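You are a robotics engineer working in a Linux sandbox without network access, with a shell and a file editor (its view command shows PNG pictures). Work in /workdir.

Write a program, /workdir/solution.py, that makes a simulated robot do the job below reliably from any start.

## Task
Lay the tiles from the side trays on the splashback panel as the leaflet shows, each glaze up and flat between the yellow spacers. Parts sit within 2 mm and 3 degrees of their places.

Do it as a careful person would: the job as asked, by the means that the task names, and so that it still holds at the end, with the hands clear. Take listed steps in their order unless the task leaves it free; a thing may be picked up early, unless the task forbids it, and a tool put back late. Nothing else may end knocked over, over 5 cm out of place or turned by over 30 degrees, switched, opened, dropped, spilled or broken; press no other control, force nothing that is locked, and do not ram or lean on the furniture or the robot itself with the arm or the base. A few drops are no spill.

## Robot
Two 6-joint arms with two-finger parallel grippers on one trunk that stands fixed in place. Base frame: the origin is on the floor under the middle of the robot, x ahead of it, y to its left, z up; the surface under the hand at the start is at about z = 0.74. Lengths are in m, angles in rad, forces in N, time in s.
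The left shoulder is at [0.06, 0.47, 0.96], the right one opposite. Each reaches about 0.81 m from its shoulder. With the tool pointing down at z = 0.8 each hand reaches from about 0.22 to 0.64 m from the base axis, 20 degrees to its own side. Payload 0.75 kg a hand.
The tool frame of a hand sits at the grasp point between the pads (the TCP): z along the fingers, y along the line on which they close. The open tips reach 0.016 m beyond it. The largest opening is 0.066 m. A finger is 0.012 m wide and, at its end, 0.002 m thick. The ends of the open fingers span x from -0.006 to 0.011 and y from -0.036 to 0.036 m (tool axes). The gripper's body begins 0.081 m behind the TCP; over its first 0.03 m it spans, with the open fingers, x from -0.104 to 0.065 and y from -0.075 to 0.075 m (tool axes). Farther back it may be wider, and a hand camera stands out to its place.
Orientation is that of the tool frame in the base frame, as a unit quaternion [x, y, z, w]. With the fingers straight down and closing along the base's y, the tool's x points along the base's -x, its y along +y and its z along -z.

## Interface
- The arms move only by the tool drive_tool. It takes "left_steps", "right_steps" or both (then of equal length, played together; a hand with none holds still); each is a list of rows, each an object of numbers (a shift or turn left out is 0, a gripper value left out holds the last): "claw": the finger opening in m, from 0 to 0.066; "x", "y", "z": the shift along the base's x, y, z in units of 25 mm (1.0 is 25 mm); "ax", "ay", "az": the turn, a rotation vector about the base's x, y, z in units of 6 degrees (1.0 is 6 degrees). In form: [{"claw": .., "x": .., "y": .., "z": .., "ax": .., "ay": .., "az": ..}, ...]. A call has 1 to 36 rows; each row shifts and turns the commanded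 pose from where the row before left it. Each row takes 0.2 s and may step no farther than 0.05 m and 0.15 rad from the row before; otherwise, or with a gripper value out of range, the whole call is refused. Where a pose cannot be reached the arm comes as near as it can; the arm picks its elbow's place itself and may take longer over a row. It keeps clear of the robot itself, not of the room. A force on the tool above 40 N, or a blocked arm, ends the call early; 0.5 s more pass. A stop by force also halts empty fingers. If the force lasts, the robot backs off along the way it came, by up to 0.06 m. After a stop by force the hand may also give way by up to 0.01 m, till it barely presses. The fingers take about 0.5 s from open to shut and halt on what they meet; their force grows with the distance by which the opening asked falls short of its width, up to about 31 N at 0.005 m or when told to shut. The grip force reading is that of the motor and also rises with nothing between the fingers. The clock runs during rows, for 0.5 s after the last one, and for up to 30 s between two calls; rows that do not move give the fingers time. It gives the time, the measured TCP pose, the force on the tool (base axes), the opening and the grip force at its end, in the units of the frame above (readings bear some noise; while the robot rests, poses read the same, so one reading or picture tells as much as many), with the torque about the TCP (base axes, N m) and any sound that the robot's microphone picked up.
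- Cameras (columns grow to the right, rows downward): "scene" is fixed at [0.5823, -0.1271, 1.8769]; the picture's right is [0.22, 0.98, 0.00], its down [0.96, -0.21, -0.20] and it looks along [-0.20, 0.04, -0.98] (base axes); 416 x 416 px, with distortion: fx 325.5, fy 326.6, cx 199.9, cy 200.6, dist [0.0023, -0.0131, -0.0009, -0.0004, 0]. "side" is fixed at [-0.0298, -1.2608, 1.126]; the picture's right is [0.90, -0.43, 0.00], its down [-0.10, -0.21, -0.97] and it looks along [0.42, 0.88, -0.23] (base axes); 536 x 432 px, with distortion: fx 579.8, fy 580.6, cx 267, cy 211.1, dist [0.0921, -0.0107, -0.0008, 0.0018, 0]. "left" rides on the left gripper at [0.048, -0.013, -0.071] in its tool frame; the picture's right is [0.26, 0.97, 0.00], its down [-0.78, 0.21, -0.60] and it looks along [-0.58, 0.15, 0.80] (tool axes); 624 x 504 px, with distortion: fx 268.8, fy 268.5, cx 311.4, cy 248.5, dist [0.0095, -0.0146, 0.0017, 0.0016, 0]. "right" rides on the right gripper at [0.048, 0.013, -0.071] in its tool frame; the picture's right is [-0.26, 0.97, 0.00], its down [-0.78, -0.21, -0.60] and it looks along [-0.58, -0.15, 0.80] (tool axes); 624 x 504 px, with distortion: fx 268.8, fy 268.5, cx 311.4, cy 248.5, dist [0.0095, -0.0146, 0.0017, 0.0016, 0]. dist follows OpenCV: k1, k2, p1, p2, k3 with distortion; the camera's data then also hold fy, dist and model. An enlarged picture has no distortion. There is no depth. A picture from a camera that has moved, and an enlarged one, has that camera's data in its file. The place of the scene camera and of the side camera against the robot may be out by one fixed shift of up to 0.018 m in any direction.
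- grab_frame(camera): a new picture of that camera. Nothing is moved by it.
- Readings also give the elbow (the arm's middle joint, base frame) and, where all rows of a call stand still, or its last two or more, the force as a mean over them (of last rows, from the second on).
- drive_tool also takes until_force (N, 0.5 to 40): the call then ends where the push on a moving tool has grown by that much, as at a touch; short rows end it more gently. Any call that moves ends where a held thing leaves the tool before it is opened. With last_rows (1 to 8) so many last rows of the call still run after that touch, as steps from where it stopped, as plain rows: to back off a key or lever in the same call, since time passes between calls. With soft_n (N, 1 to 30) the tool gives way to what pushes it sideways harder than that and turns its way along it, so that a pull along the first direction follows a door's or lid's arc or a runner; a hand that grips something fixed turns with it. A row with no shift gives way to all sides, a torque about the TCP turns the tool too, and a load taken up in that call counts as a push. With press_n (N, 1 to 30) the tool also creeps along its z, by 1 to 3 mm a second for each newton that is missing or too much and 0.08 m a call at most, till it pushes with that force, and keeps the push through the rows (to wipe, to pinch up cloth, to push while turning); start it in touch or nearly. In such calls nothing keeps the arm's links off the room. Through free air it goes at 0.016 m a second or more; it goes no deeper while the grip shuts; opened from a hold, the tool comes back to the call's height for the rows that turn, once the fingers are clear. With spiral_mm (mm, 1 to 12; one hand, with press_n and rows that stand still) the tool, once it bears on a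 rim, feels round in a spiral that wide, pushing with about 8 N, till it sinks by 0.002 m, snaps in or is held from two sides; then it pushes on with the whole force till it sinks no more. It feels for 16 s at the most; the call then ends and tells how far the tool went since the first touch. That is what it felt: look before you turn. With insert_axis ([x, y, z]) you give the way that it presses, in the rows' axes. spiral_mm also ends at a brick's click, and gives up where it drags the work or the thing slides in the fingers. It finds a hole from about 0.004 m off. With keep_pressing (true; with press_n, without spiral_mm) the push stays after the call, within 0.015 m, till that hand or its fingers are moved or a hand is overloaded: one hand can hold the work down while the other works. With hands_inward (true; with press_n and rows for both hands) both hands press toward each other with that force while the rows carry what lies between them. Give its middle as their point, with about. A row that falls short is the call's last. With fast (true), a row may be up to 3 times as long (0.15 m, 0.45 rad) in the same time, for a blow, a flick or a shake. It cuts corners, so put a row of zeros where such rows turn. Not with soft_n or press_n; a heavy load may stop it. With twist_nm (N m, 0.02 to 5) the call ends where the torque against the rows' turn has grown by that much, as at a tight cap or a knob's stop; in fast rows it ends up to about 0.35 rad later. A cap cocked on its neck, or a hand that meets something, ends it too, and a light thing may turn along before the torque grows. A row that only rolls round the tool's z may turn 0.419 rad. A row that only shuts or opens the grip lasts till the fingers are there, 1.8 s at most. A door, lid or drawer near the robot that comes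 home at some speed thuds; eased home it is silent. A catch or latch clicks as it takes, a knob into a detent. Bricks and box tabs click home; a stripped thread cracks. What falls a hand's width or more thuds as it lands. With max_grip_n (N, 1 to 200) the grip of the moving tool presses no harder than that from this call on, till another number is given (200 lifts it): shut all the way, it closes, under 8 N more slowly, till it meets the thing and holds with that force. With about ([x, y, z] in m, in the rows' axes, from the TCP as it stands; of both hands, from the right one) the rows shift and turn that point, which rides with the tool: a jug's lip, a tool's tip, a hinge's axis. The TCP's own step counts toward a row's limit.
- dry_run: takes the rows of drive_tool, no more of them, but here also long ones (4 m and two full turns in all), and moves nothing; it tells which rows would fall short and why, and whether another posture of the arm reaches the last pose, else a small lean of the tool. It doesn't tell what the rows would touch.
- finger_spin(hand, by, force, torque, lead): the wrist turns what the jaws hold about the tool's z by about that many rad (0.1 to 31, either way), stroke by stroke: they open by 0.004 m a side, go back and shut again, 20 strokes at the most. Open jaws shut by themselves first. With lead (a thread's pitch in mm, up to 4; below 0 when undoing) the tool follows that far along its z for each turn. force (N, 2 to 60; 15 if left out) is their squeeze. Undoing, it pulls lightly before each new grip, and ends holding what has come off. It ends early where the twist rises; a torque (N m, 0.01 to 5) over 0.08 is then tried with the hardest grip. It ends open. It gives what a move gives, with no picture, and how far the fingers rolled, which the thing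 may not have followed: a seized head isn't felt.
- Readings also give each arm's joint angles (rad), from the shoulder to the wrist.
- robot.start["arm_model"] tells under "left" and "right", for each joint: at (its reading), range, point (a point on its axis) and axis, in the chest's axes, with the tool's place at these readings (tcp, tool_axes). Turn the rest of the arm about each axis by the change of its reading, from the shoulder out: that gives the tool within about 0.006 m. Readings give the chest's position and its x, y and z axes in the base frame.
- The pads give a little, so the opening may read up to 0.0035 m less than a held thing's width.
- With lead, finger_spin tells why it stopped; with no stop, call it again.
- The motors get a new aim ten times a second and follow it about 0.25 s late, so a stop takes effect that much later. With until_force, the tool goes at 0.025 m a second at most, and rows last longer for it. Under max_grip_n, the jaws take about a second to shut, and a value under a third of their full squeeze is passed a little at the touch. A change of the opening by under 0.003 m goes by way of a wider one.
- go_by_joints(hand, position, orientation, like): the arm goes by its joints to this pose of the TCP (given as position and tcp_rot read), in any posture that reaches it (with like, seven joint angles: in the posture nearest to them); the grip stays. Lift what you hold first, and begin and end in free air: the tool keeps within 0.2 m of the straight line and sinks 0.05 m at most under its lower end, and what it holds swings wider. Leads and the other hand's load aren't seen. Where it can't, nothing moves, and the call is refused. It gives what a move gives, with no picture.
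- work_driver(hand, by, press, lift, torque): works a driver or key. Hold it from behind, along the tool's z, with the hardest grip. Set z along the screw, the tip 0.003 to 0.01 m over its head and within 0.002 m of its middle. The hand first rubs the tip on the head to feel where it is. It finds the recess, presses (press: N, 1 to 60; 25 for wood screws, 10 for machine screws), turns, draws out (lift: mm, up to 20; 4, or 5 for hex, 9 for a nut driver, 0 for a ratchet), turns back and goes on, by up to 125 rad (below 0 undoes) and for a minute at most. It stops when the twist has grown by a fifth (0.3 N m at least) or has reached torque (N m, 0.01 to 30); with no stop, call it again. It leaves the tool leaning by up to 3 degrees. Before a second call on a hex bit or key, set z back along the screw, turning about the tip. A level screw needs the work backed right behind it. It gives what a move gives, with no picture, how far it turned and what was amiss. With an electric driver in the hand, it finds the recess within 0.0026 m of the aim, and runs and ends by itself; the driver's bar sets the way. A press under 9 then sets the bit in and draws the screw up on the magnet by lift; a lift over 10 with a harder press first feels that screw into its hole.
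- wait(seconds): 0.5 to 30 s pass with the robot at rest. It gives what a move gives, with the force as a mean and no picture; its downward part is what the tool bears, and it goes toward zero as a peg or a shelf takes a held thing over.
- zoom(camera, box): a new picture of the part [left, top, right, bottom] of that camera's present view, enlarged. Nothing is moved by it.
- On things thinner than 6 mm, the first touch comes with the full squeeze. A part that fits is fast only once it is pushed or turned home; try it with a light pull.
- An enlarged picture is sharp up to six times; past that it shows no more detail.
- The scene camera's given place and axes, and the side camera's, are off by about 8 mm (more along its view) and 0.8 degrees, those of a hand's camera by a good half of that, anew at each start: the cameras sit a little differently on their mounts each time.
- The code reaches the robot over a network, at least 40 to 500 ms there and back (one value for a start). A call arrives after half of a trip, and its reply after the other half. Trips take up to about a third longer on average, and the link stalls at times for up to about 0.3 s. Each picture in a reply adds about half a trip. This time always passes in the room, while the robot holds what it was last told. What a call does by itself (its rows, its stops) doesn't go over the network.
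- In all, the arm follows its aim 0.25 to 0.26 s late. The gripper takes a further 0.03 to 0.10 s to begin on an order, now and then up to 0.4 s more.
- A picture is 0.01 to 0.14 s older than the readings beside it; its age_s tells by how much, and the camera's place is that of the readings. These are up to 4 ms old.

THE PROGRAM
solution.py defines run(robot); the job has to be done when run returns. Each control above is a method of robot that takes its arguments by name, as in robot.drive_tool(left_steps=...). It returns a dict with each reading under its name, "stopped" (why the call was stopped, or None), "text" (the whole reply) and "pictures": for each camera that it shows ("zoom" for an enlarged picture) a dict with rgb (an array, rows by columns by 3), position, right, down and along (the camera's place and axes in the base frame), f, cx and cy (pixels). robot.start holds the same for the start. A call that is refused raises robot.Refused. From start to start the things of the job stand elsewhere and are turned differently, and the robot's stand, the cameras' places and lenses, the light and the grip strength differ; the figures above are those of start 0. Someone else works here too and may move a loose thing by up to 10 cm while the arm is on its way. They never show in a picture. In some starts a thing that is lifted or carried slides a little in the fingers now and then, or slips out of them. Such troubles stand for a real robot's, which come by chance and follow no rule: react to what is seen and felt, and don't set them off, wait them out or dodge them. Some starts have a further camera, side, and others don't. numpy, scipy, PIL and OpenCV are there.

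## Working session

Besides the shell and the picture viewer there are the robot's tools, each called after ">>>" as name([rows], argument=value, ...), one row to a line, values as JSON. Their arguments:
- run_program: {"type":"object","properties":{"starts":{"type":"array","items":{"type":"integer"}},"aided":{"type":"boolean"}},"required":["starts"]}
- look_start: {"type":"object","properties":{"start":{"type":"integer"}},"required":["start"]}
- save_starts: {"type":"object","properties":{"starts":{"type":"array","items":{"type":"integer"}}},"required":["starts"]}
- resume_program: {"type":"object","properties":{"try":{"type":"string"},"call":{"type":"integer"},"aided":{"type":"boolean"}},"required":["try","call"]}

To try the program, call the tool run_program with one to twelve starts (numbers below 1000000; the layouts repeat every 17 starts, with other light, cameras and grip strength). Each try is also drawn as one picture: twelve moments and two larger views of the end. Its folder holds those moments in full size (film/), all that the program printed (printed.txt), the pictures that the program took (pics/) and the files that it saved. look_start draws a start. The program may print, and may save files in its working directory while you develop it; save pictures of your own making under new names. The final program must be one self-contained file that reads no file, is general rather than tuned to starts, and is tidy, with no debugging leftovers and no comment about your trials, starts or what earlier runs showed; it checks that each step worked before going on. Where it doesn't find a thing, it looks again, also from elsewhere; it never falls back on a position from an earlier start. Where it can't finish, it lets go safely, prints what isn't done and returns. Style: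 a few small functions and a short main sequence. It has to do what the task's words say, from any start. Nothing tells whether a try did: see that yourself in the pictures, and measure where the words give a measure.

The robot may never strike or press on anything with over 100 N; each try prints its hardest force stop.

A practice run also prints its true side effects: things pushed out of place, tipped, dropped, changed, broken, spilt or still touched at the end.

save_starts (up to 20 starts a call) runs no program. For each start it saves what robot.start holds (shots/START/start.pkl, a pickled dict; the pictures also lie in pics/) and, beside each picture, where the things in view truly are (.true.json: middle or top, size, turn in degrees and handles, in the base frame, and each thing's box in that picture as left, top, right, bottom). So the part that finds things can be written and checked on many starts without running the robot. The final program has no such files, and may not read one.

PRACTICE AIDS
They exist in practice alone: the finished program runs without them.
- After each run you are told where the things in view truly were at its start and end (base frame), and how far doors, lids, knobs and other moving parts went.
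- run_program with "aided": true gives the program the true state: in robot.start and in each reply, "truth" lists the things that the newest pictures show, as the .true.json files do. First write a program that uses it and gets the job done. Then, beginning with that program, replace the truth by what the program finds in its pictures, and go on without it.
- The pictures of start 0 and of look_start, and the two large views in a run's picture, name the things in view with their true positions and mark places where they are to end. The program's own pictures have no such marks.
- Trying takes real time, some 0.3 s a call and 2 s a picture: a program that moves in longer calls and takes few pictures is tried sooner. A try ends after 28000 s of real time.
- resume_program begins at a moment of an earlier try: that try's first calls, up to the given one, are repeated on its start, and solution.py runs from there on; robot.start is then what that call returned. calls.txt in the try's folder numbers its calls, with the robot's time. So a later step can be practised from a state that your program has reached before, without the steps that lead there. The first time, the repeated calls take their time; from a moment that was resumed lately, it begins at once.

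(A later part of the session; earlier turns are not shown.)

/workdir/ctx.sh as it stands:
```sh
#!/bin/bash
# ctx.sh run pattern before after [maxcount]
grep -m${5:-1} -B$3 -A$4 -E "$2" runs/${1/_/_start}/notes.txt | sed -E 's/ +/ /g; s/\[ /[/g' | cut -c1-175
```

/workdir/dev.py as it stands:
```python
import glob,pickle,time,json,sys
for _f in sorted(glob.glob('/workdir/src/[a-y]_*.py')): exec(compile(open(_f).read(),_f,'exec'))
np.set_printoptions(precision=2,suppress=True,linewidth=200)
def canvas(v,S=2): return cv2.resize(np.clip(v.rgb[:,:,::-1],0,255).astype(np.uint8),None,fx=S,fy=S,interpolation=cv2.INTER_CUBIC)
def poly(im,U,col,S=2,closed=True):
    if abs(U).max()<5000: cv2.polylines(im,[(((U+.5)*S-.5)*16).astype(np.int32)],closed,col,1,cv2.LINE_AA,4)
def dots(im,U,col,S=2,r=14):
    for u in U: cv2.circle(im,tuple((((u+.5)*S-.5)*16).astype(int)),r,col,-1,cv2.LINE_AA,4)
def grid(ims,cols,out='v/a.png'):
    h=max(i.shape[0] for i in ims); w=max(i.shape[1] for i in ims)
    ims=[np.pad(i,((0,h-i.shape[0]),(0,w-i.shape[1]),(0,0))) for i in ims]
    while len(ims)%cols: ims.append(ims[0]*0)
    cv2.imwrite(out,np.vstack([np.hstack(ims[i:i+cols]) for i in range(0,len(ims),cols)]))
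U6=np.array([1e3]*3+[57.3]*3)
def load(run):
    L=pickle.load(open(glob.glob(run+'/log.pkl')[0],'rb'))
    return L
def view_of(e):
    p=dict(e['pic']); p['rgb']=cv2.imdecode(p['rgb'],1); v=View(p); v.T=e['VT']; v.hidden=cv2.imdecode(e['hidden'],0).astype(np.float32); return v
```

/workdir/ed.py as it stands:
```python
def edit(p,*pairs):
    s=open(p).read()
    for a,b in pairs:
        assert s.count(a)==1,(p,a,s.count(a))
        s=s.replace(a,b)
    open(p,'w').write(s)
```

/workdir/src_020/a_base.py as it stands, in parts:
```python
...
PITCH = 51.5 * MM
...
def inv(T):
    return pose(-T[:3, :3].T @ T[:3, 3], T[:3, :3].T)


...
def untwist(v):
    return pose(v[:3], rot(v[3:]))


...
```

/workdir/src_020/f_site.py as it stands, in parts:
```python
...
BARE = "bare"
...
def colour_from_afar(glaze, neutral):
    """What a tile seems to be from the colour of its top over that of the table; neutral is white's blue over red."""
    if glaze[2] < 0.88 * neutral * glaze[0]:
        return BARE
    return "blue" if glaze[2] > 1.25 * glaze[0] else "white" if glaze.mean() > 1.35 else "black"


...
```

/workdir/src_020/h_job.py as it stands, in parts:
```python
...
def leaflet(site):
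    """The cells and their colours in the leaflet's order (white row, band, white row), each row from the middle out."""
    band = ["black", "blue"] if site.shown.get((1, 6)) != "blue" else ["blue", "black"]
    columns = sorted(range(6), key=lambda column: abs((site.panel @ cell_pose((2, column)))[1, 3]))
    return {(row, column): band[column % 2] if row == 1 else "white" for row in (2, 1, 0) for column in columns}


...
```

>>> run_program(starts=[17,19,21,22,23,25,35,26])

```text
start 17: the program ran to its end; ended at 1067 s after 526 calls; force stops 0; side effects: none; picture: runs/020_start17/film.png
truly, at the start (base frame, m): small black tile middle [0.517, 0.326, 0.749], turned -76.0 degrees; small black tile middle [0.446, 0.31, 0.749], turned -77.0 degrees; small black tile middle [0.376, 0.293, 0.749], turned -77.0 degrees; small blue tile middle [0.5, 0.395, 0.749], turned -80.0 degrees; small blue tile middle [0.43, 0.379, 0.749], turned -78.0 degrees; small blue tile middle [0.361, 0.363, 0.749], turned -76.0 degrees; small white tile middle [0.621, -0.478, 0.749], turned -77.0 degrees; small white tile middle [0.55, -0.495, 0.749], turned -77.0 degrees; small white tile middle [0.482, -0.512, 0.749], turned -79.0 degrees; small white tile middle [0.411, -0.528, 0.749], turned -79.0 degrees; small white tile middle [0.603, -0.408, 0.749], turned -74.0 degrees; small white tile middle [0.532, -0.425, 0.749], turned -77.0 degrees; small white tile middle [0.465, -0.442, 0.749], turned -75.0 degrees; small white tile middle [0.395, -0.459, 0.749], turned -78.0 degrees; small white tile middle [0.586, -0.34, 0.749], turned -76.0 degrees; small white tile middle [0.517, -0.357, 0.749], turned -75.0 degrees
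truly, at the end (base frame, m): small black tile middle [0.496, 0.015, 0.766], turned -90.0 degrees; small black tile middle [0.495, -0.191, 0.766], turned 90.0 degrees; small black tile middle [0.496, -0.087, 0.766], turned -90.0 degrees; small blue tile middle [0.495, -0.035, 0.766], turned -90.0 degrees; small blue tile middle [0.495, 0.067, 0.766], turned -90.0 degrees; small blue tile middle [0.495, -0.138, 0.766], turned -90.0 degrees; small white tile middle [0.547, 0.015, 0.766], turned 0.0 degrees; small white tile middle [0.547, -0.087, 0.766], turned -90.0 degrees; small white tile middle [0.444, 0.015, 0.766], turned 0.0 degrees; small white tile middle [0.444, -0.087, 0.766], turned -90.0 degrees; small white tile middle [0.547, -0.035, 0.766], turned 0.0 degrees; small white tile middle [0.547, -0.138, 0.766], turned -90.0 degrees; small white tile middle [0.444, -0.035, 0.766], turned -90.0 degrees; small white tile middle [0.444, -0.138, 0.766], turned 0.0 degrees; small white tile middle [0.547, 0.067, 0.766], turned -91.0 degrees; small white tile middle [0.547, -0.19, 0.766], turned -90.0 degrees
(1, 2) stopped in row 10 (left hand): the held thing left
(0, 4) stopped in row 16 (right hand): the held thing lef
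laid 18

start 19: the program ran to its end; ended at 1049 s after 535 calls; force stops 0; side effects: none; picture: runs/020_start19/film.png
truly, at the start (base frame, m): small black tile middle [0.54, 0.361, 0.749], turned -103.0 degrees; small black tile middle [0.469, 0.379, 0.749], turned -104.0 degrees; small black tile middle [0.399, 0.397, 0.749], turned -105.0 degrees; small blue tile middle [0.556, 0.43, 0.749], turned -107.0 degrees; small blue tile middle [0.487, 0.448, 0.749], turned -105.0 degrees; small blue tile middle [0.418, 0.465, 0.749], turned -103.0 degrees; small white tile middle [0.675, -0.423, 0.749], turned -74.0 degrees; small white tile middle [0.605, -0.444, 0.749], turned -74.0 degrees; small white tile middle [0.538, -0.465, 0.749], turned -76.0 degrees; small white tile middle [0.468, -0.485, 0.749], turned -76.0 degrees; small white tile middle [0.653, -0.355, 0.749], turned -71.0 degrees; small white tile middle [0.584, -0.376, 0.749], turned -74.0 degrees; small white tile middle [0.517, -0.396, 0.749], turned -72.0 degrees; small white tile middle [0.448, -0.416, 0.749], turned -75.0 degrees; small white tile middle [0.633, -0.288, 0.749], turned -73.0 degrees; small white tile middle [0.568, -0.294, 0.749], turned 25.0 degrees
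truly, at the end (base frame, m): small black tile middle [0.495, -0.037, 0.766], turned -90.0 degrees; small black tile middle [0.496, 0.065, 0.766], turned -90.0 degrees; small black tile middle [0.495, -0.141, 0.766], turned -180.0 degrees; small blue tile middle [0.496, 0.014, 0.766], turned 180.0 degrees; small blue tile middle [0.496, -0.088, 0.766], turned -90.0 degrees; small blue tile middle [0.495, 0.117, 0.766], turned -90.0 degrees; small white tile middle [0.548, 0.014, 0.766], turned -90.0 degrees; small white tile middle [0.547, 0.117, 0.766], turned -90.0 degrees; small white tile middle [0.444, 0.014, 0.766], turned 0.0 degrees; small white tile middle [0.444, -0.088, 0.766], turned -90.0 degrees; small white tile middle [0.547, 0.065, 0.766], turned -90.0 degrees; small white tile middle [0.547, -0.141, 0.766], turned -90.0 degrees; small white tile middle [0.444, -0.037, 0.766], turned -90.0 degrees; small white tile middle [0.444, 0.117, 0.766], turned -90.0 degrees; small white tile middle [0.547, -0.088, 0.766], turned -90.0 degrees; small white tile middle [0.547, -0.037, 0.766], turned 90.0 degrees
laid 18

start 21: the program ran to its end; ended at 921 s after 504 calls; force stops 0; side effects: none; picture: runs/020_start21/film.png
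truly, at the start (base frame, m): small black tile middle [0.572, 0.373, 0.749], turned -61.0 degrees; small black tile middle [0.508, 0.34, 0.749], turned -62.0 degrees; small black tile middle [0.444, 0.307, 0.749], turned -63.0 degrees; small blue tile middle [0.538, 0.436, 0.749], turned -65.0 degrees; small blue tile middle [0.474, 0.403, 0.749], turned -63.0 degrees; small blue tile middle [0.412, 0.37, 0.749], turned -62.0 degrees; small white tile middle [0.756, -0.466, 0.749], turned -90.0 degrees; small white tile middle [0.683, -0.467, 0.749], turned -90.0 degrees; small white tile middle [0.612, -0.469, 0.749], turned -91.0 degrees; small white tile middle [0.54, -0.469, 0.749], turned -92.0 degrees; small white tile middle [0.753, -0.394, 0.749], turned -86.0 degrees; small white tile middle [0.681, -0.396, 0.749], turned -90.0 degrees; small white tile middle [0.611, -0.397, 0.749], turned -87.0 degrees; small white tile middle [0.539, -0.398, 0.749], turned -91.0 degrees; small white tile middle [0.752, -0.325, 0.749], turned -88.0 degrees; small white tile middle [0.681, -0.325, 0.749], turned -88.0 degrees
truly, at the end (base frame, m): small black tile middle [0.496, 0.015, 0.766], turned -90.0 degrees; small black tile middle [0.495, -0.087, 0.766], turned -90.0 degrees; small black tile middle [0.496, -0.19, 0.766], turned -90.0 degrees; small blue tile middle [0.496, -0.036, 0.766], turned -90.0 degrees; small blue tile middle [0.495, 0.068, 0.766], turned -90.0 degrees; small blue tile middle [0.496, -0.138, 0.766], turned -90.0 degrees; small white tile middle [0.444, -0.191, 0.766], turned -90.0 degrees; small white tile middle [0.547, 0.067, 0.766], turned -90.0 degrees; small white tile middle [0.444, 0.015, 0.766], turned -90.0 degrees;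 small white tile middle [0.444, -0.138, 0.766], turned -90.0 degrees; small white tile middle [0.547, -0.035, 0.766], turned -90.0 degrees; small white tile middle [0.547, -0.087, 0.766], turned -90.0 degrees; small white tile middle [0.444, -0.036, 0.766], turned -90.0 degrees; small white tile middle [0.444, 0.067, 0.766], turned -90.0 degrees; small white tile middle [0.547, 0.015, 0.766], turned -90.0 degrees; small white tile middle [0.547, -0.138, 0.766], turned -90.0 degrees
(2, 5) the spacers were not seen
laid 18

start 22: the program ran to its end; ended at 1034 s after 564 calls; force stops 0; side effects: none; picture: runs/020_start22/film.png
truly, at the start (base frame, m): small black tile middle [0.613, 0.326, 0.749], turned -75.0 degrees; small black tile middle [0.541, 0.295, 0.749], turned 89.0 degrees; small black tile middle [0.472, 0.292, 0.749], turned -77.0 degrees; small blue tile middle [0.595, 0.395, 0.749], turned -79.0 degrees; small blue tile middle [0.525, 0.379, 0.749], turned -77.0 degrees; small blue tile middle [0.441, 0.365, 0.749], turned -100.0 degrees; small white tile middle [0.713, -0.47, 0.749], turned -82.0 degrees; small white tile middle [0.641, -0.48, 0.749], turned -83.0 degrees; small white tile middle [0.571, -0.49, 0.749], turned -84.0 degrees; small white tile middle [0.499, -0.499, 0.749], turned -85.0 degrees; small white tile middle [0.702, -0.399, 0.749], turned -79.0 degrees; small white tile middle [0.63, -0.409, 0.749], turned -83.0 degrees; small white tile middle [0.561, -0.419, 0.749], turned -80.0 degrees; small white tile middle [0.49, -0.429, 0.749], turned -84.0 degrees; small white tile middle [0.692, -0.33, 0.749], turned -81.0 degrees; small white tile middle [0.621, -0.339, 0.749], turned -81.0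 degrees
truly, at the end (base frame, m): small black tile middle [0.495, 0.015, 0.766], turned -90.0 degrees; small black tile middle [0.495, -0.087, 0.766], turned 90.0 degrees; small black tile middle [0.496, -0.191, 0.766], turned -90.0 degrees; small blue tile middle [0.495, -0.035, 0.766], turned -90.0 degrees; small blue tile middle [0.495, 0.068, 0.766], turned -90.0 degrees; small blue tile middle [0.496, -0.138, 0.766], turned -90.0 degrees; small white tile middle [0.548, 0.015, 0.766], turned -90.0 degrees; small white tile middle [0.547, 0.067, 0.766], turned -90.0 degrees; small white tile middle [0.547, -0.19, 0.766], turned -180.0 degrees; small white tile middle [0.444, -0.087, 0.766], turned -90.0 degrees; small white tile middle [0.443, 0.015, 0.766], turned -90.0 degrees; small white tile middle [0.547, -0.138, 0.766], turned -90.0 degrees; small white tile middle [0.444, 0.067, 0.766], turned -90.0 degrees; small white tile middle [0.444, -0.191, 0.766], turned -90.0 degrees; small white tile middle [0.547, -0.035, 0.766], turned -90.0 degrees; small white tile middle [0.547, -0.086, 0.766], turned -90.0 degrees
(2, 5) stopped in row 21 (right hand): the held thing lef
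(2, 2) stopped in row 17 (right hand): the held thing lef
(2, 0) stopped in row 10 (right hand): the held thing lef
(1, 1) stopped in row 4 (left hand): the held thing left 
(0, 5) stopped in row 5 (right hand): the held thing left
laid 18

start 23: the program ran to its end; ended at 1187 s after 582 calls; force stops 0; side effects: none; picture: runs/020_start23/film.png
truly, at the start (base frame, m): small black tile middle [0.536, 0.349, 0.749], turned -103.0 degrees; small black tile middle [0.467, 0.352, 0.749], turned -19.0 degrees; small black tile middle [0.395, 0.384, 0.749], turned -104.0 degrees; small blue tile middle [0.552, 0.418, 0.749], turned -107.0 degrees; small blue tile middle [0.482, 0.436, 0.749], turned -105.0 degrees; small blue tile middle [0.414, 0.453, 0.749], turned -103.0 degrees; small white tile middle [0.669, -0.404, 0.749], turned -76.0 degrees; small white tile middle [0.598, -0.421, 0.749], turned -77.0 degrees; small white tile middle [0.53, -0.439, 0.749], turned -78.0 degrees; small white tile middle [0.459, -0.456, 0.749], turned -79.0 degrees; small white tile middle [0.65, -0.334, 0.749], turned -73.0 degrees; small white tile middle [0.58, -0.352, 0.749], turned -77.0 degrees; small white tile middle [0.512, -0.369, 0.749], turned -74.0 degrees; small white tile middle [0.442, -0.387, 0.749], turned -78.0 degrees; small white tile middle [0.633, -0.267, 0.749], turned -75.0 degrees; small white tile middle [0.563, -0.284, 0.749], turned -75.0 degrees
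truly, at the end (base frame, m): small black tile middle [0.496, -0.037, 0.766], turned -90.0 degrees; small black tile middle [0.496, 0.065, 0.766], turned -90.0 degrees; small black tile middle [0.496, -0.141, 0.766], turned -180.0 degrees; small blue tile middle [0.496, 0.014, 0.766], turned 180.0 degrees; small blue tile middle [0.496, -0.088, 0.766], turned -90.0 degrees; small blue tile middle [0.496, 0.118, 0.766], turned 180.0 degrees; small white tile middle [0.547, -0.036, 0.766], turned -90.0 degrees; small white tile middle [0.547, 0.118, 0.766], turned -90.0 degrees; small white tile middle [0.445, 0.014, 0.766], turned 0.0 degrees; small white tile middle [0.444, 0.117, 0.766], turned -90.0 degrees; small white tile middle [0.547, -0.088, 0.766], turned -90.0 degrees; small white tile middle [0.547, -0.141, 0.766], turned -90.0 degrees; small white tile middle [0.444, -0.037, 0.766], turned -90.0 degrees; small white tile middle [0.444, -0.141, 0.766], turned -90.0 degrees; small white tile middle [0.547, 0.065, 0.766], turned -90.0 degrees; small white tile middle [0.548, 0.014, 0.766], turned 0.0 degrees
(2, 0) stopped in row 8 (right hand): the held thing left
(1, 3) a tile slipped out of the fingers
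(0, 2) stopped in row 4 (right hand): the held thing left
laid 18

start 25: the program ran to its end; ended at 855 s after 506 calls; force stops 1, the hardest at 40 N; side effects: none; picture: runs/020_start25/film.png
truly, at the start (base frame, m): small black tile middle [0.61, 0.374, 0.749], turned -66.0 degrees; small black tile middle [0.543, 0.346, 0.749], turned -67.0 degrees; small black tile middle [0.466, 0.306, 0.749], turned -97.0 degrees; small blue tile middle [0.582, 0.439, 0.749], turned -70.0 degrees; small blue tile middle [0.515, 0.412, 0.749], turned -68.0 degrees; small blue tile middle [0.45, 0.385, 0.749], turned -67.0 degrees; small white tile middle [0.592, -0.46, 0.749], turned -68.0 degrees; small white tile middle [0.524, -0.488, 0.749], turned -68.0 degrees; small white tile middle [0.46, -0.516, 0.749], turned -70.0 degrees; small white tile middle [0.392, -0.543, 0.749], turned -70.0 degrees; small white tile middle [0.563, -0.394, 0.749], turned -65.0 degrees; small white tile middle [0.496, -0.422, 0.749], turned -69.0 degrees; small white tile middle [0.432, -0.449, 0.749], turned -66.0 degrees; small white tile middle [0.365, -0.477, 0.749], turned -69.0 degrees; small white tile middle [0.536, -0.33, 0.749], turned -67.0 degrees; small white tile middle [0.47, -0.357, 0.749], turned -66.0 degrees
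truly, at the end (base frame, m): small black tile middle [0.495, 0.015, 0.766], turned -90.0 degrees; small black tile middle [0.496, -0.087, 0.766], turned -90.0 degrees; small black tile middle [0.495, -0.191, 0.766], turned -90.0 degrees; small blue tile middle [0.495, -0.035, 0.766], turned -90.0 degrees; small blue tile middle [0.495, 0.068, 0.766], turned -90.0 degrees; small blue tile middle [0.496, -0.138, 0.766], turned -90.0 degrees; small white tile middle [0.547, 0.015, 0.766], turned 0.0 degrees; small white tile middle [0.547, -0.087, 0.766], turned -90.0 degrees; small white tile middle [0.444, 0.016, 0.766], turned 0.0 degrees; small white tile middle [0.444, -0.087, 0.766], turned 0.0 degrees; small white tile middle [0.547, -0.035, 0.766], turned 0.0 degrees; small white tile middle [0.547, -0.138, 0.766], turned -90.0 degrees; small white tile middle [0.444, -0.035, 0.766], turned 0.0 degrees; small white tile middle [0.444, -0.138, 0.766], turned 0.0 degrees; small white tile middle [0.547, 0.067, 0.766], turned -90.0 degrees; small white tile middle [0.547, -0.191, 0.766], turned -90.0 degrees
(1, 2) a tile is not where it was
laid 18

start 35: the program ran to its end; ended at 897 s after 492 calls; force stops 0; side effects: none; picture: runs/020_start35/film.png
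truly, at the start (base frame, m): small black tile middle [0.49, 0.291, 0.749], turned -96.0 degrees; small black tile middle [0.417, 0.301, 0.749], turned -97.0 degrees; small black tile middle [0.346, 0.31, 0.749], turned -98.0 degrees; small blue tile middle [0.498, 0.362, 0.749], turned -100.0 degrees; small blue tile middle [0.426, 0.372, 0.749], turned -98.0 degrees; small blue tile middle [0.357, 0.381, 0.749], turned -97.0 degrees; small white tile middle [0.667, -0.528, 0.749], turned -10.0 degrees; small white tile middle [0.602, -0.511, 0.749], turned -100.0 degrees; small white tile middle [0.533, -0.5, 0.749], turned -101.0 degrees; small white tile middle [0.461, -0.488, 0.749], turned -102.0 degrees; small white tile middle [0.684, -0.451, 0.749], turned -96.0 degrees; small white tile middle [0.613, -0.44, 0.749], turned -100.0 degrees; small white tile middle [0.544, -0.429, 0.749], turned -97.0 degrees; small white tile middle [0.473, -0.417, 0.749], turned -101.0 degrees; small white tile middle [0.695, -0.382, 0.749], turned -98.0 degrees; small white tile middle [0.625, -0.37, 0.749], turned -98.0 degrees
truly, at the end (base frame, m): small black tile middle [0.496, 0.015, 0.766], turned 180.0 degrees; small black tile middle [0.496, -0.087, 0.766], turned -90.0 degrees; small black tile middle [0.495, -0.191, 0.766], turned -180.0 degrees; small blue tile middle [0.495, -0.035, 0.766], turned -90.0 degrees; small blue tile middle [0.496, 0.067, 0.766], turned -180.0 degrees; small blue tile middle [0.496, -0.138, 0.766], turned 180.0 degrees; small white tile middle [0.547, -0.087, 0.766], turned 0.0 degrees; small white tile middle [0.547, -0.19, 0.766], turned -90.0 degrees; small white tile middle [0.444, 0.067, 0.766], turned -89.0 degrees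; small white tile middle [0.444, -0.191, 0.766], turned -90.0 degrees; small white tile middle [0.547, 0.068, 0.766], turned -90.0 degrees; small white tile middle [0.547, -0.138, 0.766], turned -90.0 degrees; small white tile middle [0.444, -0.036, 0.766], turned -90.0 degrees; small white tile middle [0.444, -0.138, 0.766], turned -90.0 degrees; small white tile middle [0.547, 0.015, 0.766], turned -90.0 degrees; small white tile middle [0.547, -0.035, 0.766], turned -89.0 degrees
(0, 3) stopped in row 6 (right hand): the held thing left
laid 18

start 26: the program ran to its end; ended at 987 s after 480 calls; force stops 0; side effects: none; picture: runs/020_start26/film.png
truly, at the start (base frame, m): small black tile middle [0.507, 0.331, 0.749], turned 94.0 degrees; small black tile middle [0.431, 0.33, 0.749], turned -80.0 degrees; small black tile middle [0.359, 0.318, 0.749], turned -81.0 degrees; small blue tile middle [0.486, 0.423, 0.749], turned 133.0 degrees; small blue tile middle [0.419, 0.401, 0.749], turned -81.0 degrees; small blue tile middle [0.349, 0.389, 0.749], turned -80.0 degrees; small white tile middle [0.636, -0.53, 0.749], turned -104.0 degrees; small white tile middle [0.565, -0.512, 0.749], turned -105.0 degrees; small white tile middle [0.497, -0.496, 0.749], turned -106.0 degrees; small white tile middle [0.426, -0.477, 0.749], turned -107.0 degrees; small white tile middle [0.652, -0.46, 0.749], turned -101.0 degrees; small white tile middle [0.581, -0.443, 0.749], turned -105.0 degrees; small white tile middle [0.514, -0.426, 0.749], turned -102.0 degrees; small white tile middle [0.444, -0.408, 0.749], turned -106.0 degrees; small white tile middle [0.669, -0.392, 0.749], turned -103.0 degrees; small white tile middle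 [0.608, -0.364, 0.749], turned 82.0 degrees
truly, at the end (base frame, m): small black tile middle [0.496, -0.087, 0.766], turned 90.0 degrees; small black tile middle [0.496, 0.016, 0.766], turned -90.0 degrees; small black tile middle [0.495, -0.191, 0.766], turned -90.0 degrees; small blue tile middle [0.496, 0.067, 0.766], turned 91.0 degrees; small blue tile middle [0.495, -0.035, 0.766], turned -90.0 degrees; small blue tile middle [0.496, -0.138, 0.766], turned 0.0 degrees; small white tile middle [0.547, -0.087, 0.766], turned -90.0 degrees; small white tile middle [0.547, -0.191, 0.766], turned -90.0 degrees; small white tile middle [0.444, -0.035, 0.766], turned -90.0 degrees; small white tile middle [0.444, -0.191, 0.766], turned -180.0 degrees; small white tile middle [0.547, 0.067, 0.766], turned -90.0 degrees; small white tile middle [0.547, -0.138, 0.766], turned -90.0 degrees; small white tile middle [0.444, 0.067, 0.766], turned -90.0 degrees; small white tile middle [0.444, -0.138, 0.766], turned -90.0 degrees; small white tile middle [0.547, 0.016, 0.766], turned -90.0 degrees; small white tile middle [0.547, -0.035, 0.766], turned 90.0 degrees
laid 18
```

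```bash
cd /workdir; cat > ends.py <<'E'
from dev import *
ims=[]
for r in sorted(glob.glob('runs/%s_*'%sys.argv[1])):
    e=load(r)[-1]; im=canvas(view_of(e),1); cv2.putText(im,r[5:],(5,20),0,.7,(0,0,255),2); ims.append(im)
grid(ims,4)
E
python3 ends.py 020; ls pics v | head -60
```

```text
pics:

v:
a.png
b.png
scene0.png
scene1.png
side0.png
side1.png
```

View /workdir/v/a.png

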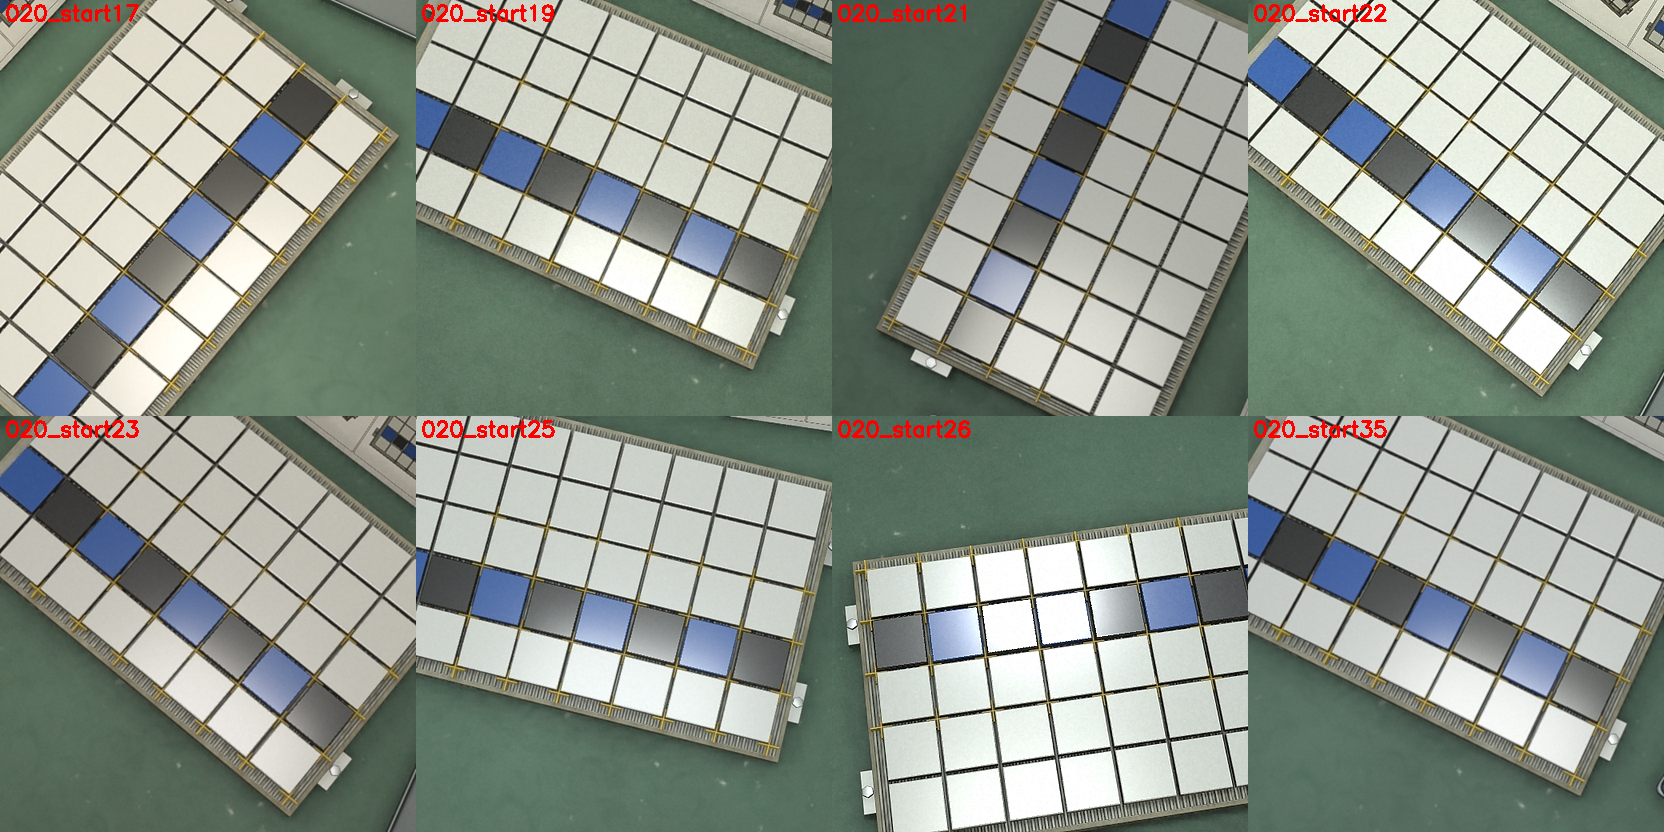

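```bash
cd /workdir; cat > t24.py <<'E'
from dev import *
import re
for run in sorted(glob.glob('runs/01[4-9]_*')+glob.glob('runs/02*_*')):
    if not glob.glob(run+'/log.pkl'): continue
    m=re.match(r'panel \[(.*)\]',open(run+'/notes.txt').readline())
    if not m: continue
    p=np.array(m.group(1).split(),float); P=untwist(p/U6)
    S=[e for e in load(run) if e['tag']=='survey'][:3]
    F=sum([e['found'] for e in S],[]); neutral=np.median([g[2]/g[0] for *_,g in F])
    d={}
    for sc,pl,g in S[0]['found']:
        c=tuple(int(i) for i in (inv(P)@pl)[:2,3]//PITCH)
        if c in((1,6),(1,7)): d[c[1]]='%.2f/%.2f'%(g[2]/g[0]/neutral,g.mean())
    r=sorted(g[2]/g[0]/neutral for *_,g in S[2]['found'] if g.mean()<1.35 or g[2]/g[0]/neutral>1.15)
    print(run[5:],'%.2f'%neutral,d.get(6),d.get(7),np.array(r))
E
python3 t24.py; ./ctx.sh 020_21 "spacers were not" 5 3;  ./ctx.sh 020_25 "FORCE" 4 3; ./ctx.sh 020_25 "TROUBLE" 3 3
```

```text
014_start0 1.00 1.03/0.82 2.21/1.12 [1.03 1.03 1.03 1.03 1.59 2.02 2.17 2.21 2.29]
014_start10 1.00 0.98/0.99 1.68/1.23 [0.96 0.98 0.98 0.98 1.65 1.68 2.35 2.39 2.47]
014_start2 1.02 1.04/0.63 2.57/1.01 [1.03 1.04 1.04 1.04 1.84 2.39 2.52 2.57]
014_start6 0.99 1.00/1.30 1.74/1.26 [1.   1.04 1.06 1.07 1.68 1.74 2.24 2.3  2.31]
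014_start7 1.00 0.95/0.78 2.07/1.09 [0.94 0.95 0.95 0.95 2.06 2.07 2.17 2.21 2.21]
015_start11 0.99 0.98/0.94 2.07/1.12 [0.98 1.03 1.03 1.05 1.97 2.07 2.33 2.43 2.58]
015_start12 0.97 1.03/0.62 2.61/1.01 [1.03 1.03 1.04 1.04 1.42 1.66 2.22 2.51 2.61]
015_start14 0.99 1.02/0.99 1.80/1.28 [1.02 1.03 1.03 1.04 1.73 1.8  2.4  2.57 2.63]
015_start5 1.07 1.03/1.41 1.39/1.63 [1.03 1.04 1.04 1.17 1.39 1.87 2.04 2.17]
016_start2 1.02 1.04/0.64 2.55/1.02 [1.04 1.04 1.04 1.04 1.83 2.38 2.51 2.55]
016_start9 0.97 1.02/0.79 2.21/1.04 [1.02 1.02 1.03 1.04 1.4  1.84 2.17 2.21 2.25]
017_start2 1.02 1.04/0.64 2.55/1.02 [1.04 1.04 1.04 1.04 1.83 2.38 2.51 2.55]
017_start9 0.97 1.02/0.79 2.21/1.04 [1.02 1.02 1.03 1.04 1.39 1.84 2.17 2.21 2.25]
018_start15 0.98 1.00/0.96 1.96/1.14 [1.02 1.02 1.03 1.98 2.38 2.49 2.57]
018_start16 0.96 1.04/0.58 2.60/1.02 [1.03 1.03 1.03 1.26 2.05 2.42 2.5 ]
018_start18 1.04 1.02/0.99 2.06/1.21 [1.05 1.06 1.08 1.94 2.05 2.19 2.37]
018_start20 0.95 1.01/0.69 2.35/1.06 [1.01 1.02 1.02 1.19 1.61 2.28]
019_start15 0.98 1.00/0.96 1.96/1.14 [1.02 1.02 1.03 1.99 2.38 2.49 2.57]
019_start16 0.96 1.04/0.58 2.60/1.02 [1.02 1.03 1.03 1.26 2.05 2.42 2.49]
019_start18 1.04 1.02/0.99 2.06/1.21 [1.05 1.06 1.08 1.94 2.05 2.19 2.36]
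019_start20 0.95 1.01/0.69 2.35/1.06 [1.01 1.02 1.02 1.19 1.61 2.28]
020_start17 0.92 0.99/0.92 1.99/1.12 [1.01 1.01 1.01 1.97 2.29 2.4  2.5 ]
020_start19 0.96 1.01/0.66 2.48/1.03 [1.01 1.02 1.02 1.16 1.82 2.32 2.36]
020_start21 0.97 1.05/0.69 2.38/1.10 [1.03 1.34 1.94 2.32]
020_start22 0.98 1.02/0.62 2.51/0.99 [1.01 1.02 1.03 1.49 2.08 2.37 2.47]
020_start23 0.94 1.03/0.58 2.61/0.94 [1.02 1.03 1.03 1.21 1.74 2.35 2.51]
020_start25 1.00 1.02/0.72 2.38/1.05 [1.02 1.03 1.04 1.93 2.12 2.34 2.35]
020_start26 1.00 1.05/0.91 2.16/1.16 [1.04 1.05 1.06 2.11 2.32 2.6  2.83]
020_start35 1.00 1.03/0.63 2.61/1.03 [1.02 1.02 1.03 1.38 1.49 2.05 2.55]
 pick 1.00 [-0.19 0.52 0.21 -0.35 -0.08 -0.12] white [48. 55. 50.] [37. 37. 29.] [133. 136. 129.] [-2.4, 4.0, 4.3]
 pick 1.00 [0.18 -0.01 -0.04 -0.18 -0.12 0.02] white [48. 54. 50.] [36. 36. 28.] [140. 143. 135.] [-4.1, 7.7, 3.5]
 held 1.00 0.00 [-0.01 -0.02 0.14 0.12 -0.03 0.07] depth 4.8 0.0466
 held 0.99 0.00 [-0.03 -0.04 -0.02 0.03 0.04 0.01] depth 4.8 0.0466
panel 0.57 [0.64 0.51 72. ]
TROUBLE the spacers were not seen 266.1
survey 15 whi*0.341,0.001(0.76 2.09 0.98) unshown []
MOVE (2, 5) white left direct [341.11 1.39 0. ] lean 22 back 0 t 285.8
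 examine 1.00 [-0.99 1.64 -3.82 -0.08 0.06 -0.22]
 held 0.84 0.88 [0.01 -0. 0. 0. -0.01 0.01] depth 5.5 0.0468
 lay z 28.0 roll 0 panel 0.96 [0.99 0.93 173. ] [-2.7 -5.44 -4.39 0.57 0.29 -0.06] aside 5.46 above -4.0 [-6.3, -9.9, 3.5] 1.341
 held 0.76 0.75 [-0.02 -0.01 0. -0.02 -0.02 0.01] depth 5.5 0.0468
 lay z 13.7 roll 4 panel 0.97 [0.95 0.99 158. ] [-0.67 -3.05 -4.15 -0.57 0.35 -0.07] aside 2.78 above -4.0 [-14.0, -19.9, 5.1] 1.346
FORCE STOP stopped in row 3 (right hand): the force on the tool passed its limit at 40 N (the readings are from after the stop); the commanded pose is now the measured one [0.
 held 0.91 0.91 [1.13 0.02 0.06 0.26 -7.86 -0.06] depth 5.3 0.0468
 lay z 5.3 roll 4 panel 0.98 [0.95 1. 132. ] [1.83 2.12 2.81 0.8 -8.07 -0.05] aside 2.23 above 6.6 [-1.4, -0.4, 3.1] 1.358
 held 0.98 0.00 [-0.02 -0.01 -0.02 0.01 0. -0.01] depth 5.3 0.0468
 held 1.00 0.00 [0.11 0.02 0. -0.04 -0.02 -0.18] depth 6.0 0.0469
MOVE (1, 2) black right direct [350.87 0. 0. ] lean 18 back 1 t 444.2
 spot 0.17 [5.98 0.04 5.85 -0.24 -0.82 0.25] 0.13
TROUBLE a tile is not where it was 459.2
survey 9 bla*0.281,0.050(0.41 1.04 1.02) unshown []
MOVE (1, 2) black right direct [280.86 50.02 0. ] lean 18 back 1 t 467.4
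 examine 1.00 [1.04 1.82 -4.25 -0.07 0.95 0.5 ]
```

```bash
cd /workdir; python3 - <<'E'
from ed import edit
edit('src/f_site.py',
('''    if glaze[2] < 0.88 * neutral * glaze[0]:
        return BARE
    return "blue" if glaze[2] > 1.25 * glaze[0] else "white" if glaze.mean() > 1.35 else "black"
''','''    blueness = glaze[2] / glaze[0] / neutral
    return BARE if blueness < 0.88 else "blue" if blueness > 1.2 else "white" if glaze.mean() > 1.35 else "black"
'''))
edit('src/h_job.py',
('''    band = ["black", "blue"] if site.shown.get((1, 6)) != "blue" else ["blue", "black"]
''','''    blue_first = site.shown.get((1, 6)) == "blue" != site.shown.get((1, 7))
    band = ["blue", "black"] if blue_first else ["black", "blue"]
'''))
E
./mk.sh
```

```text
(no output)
```

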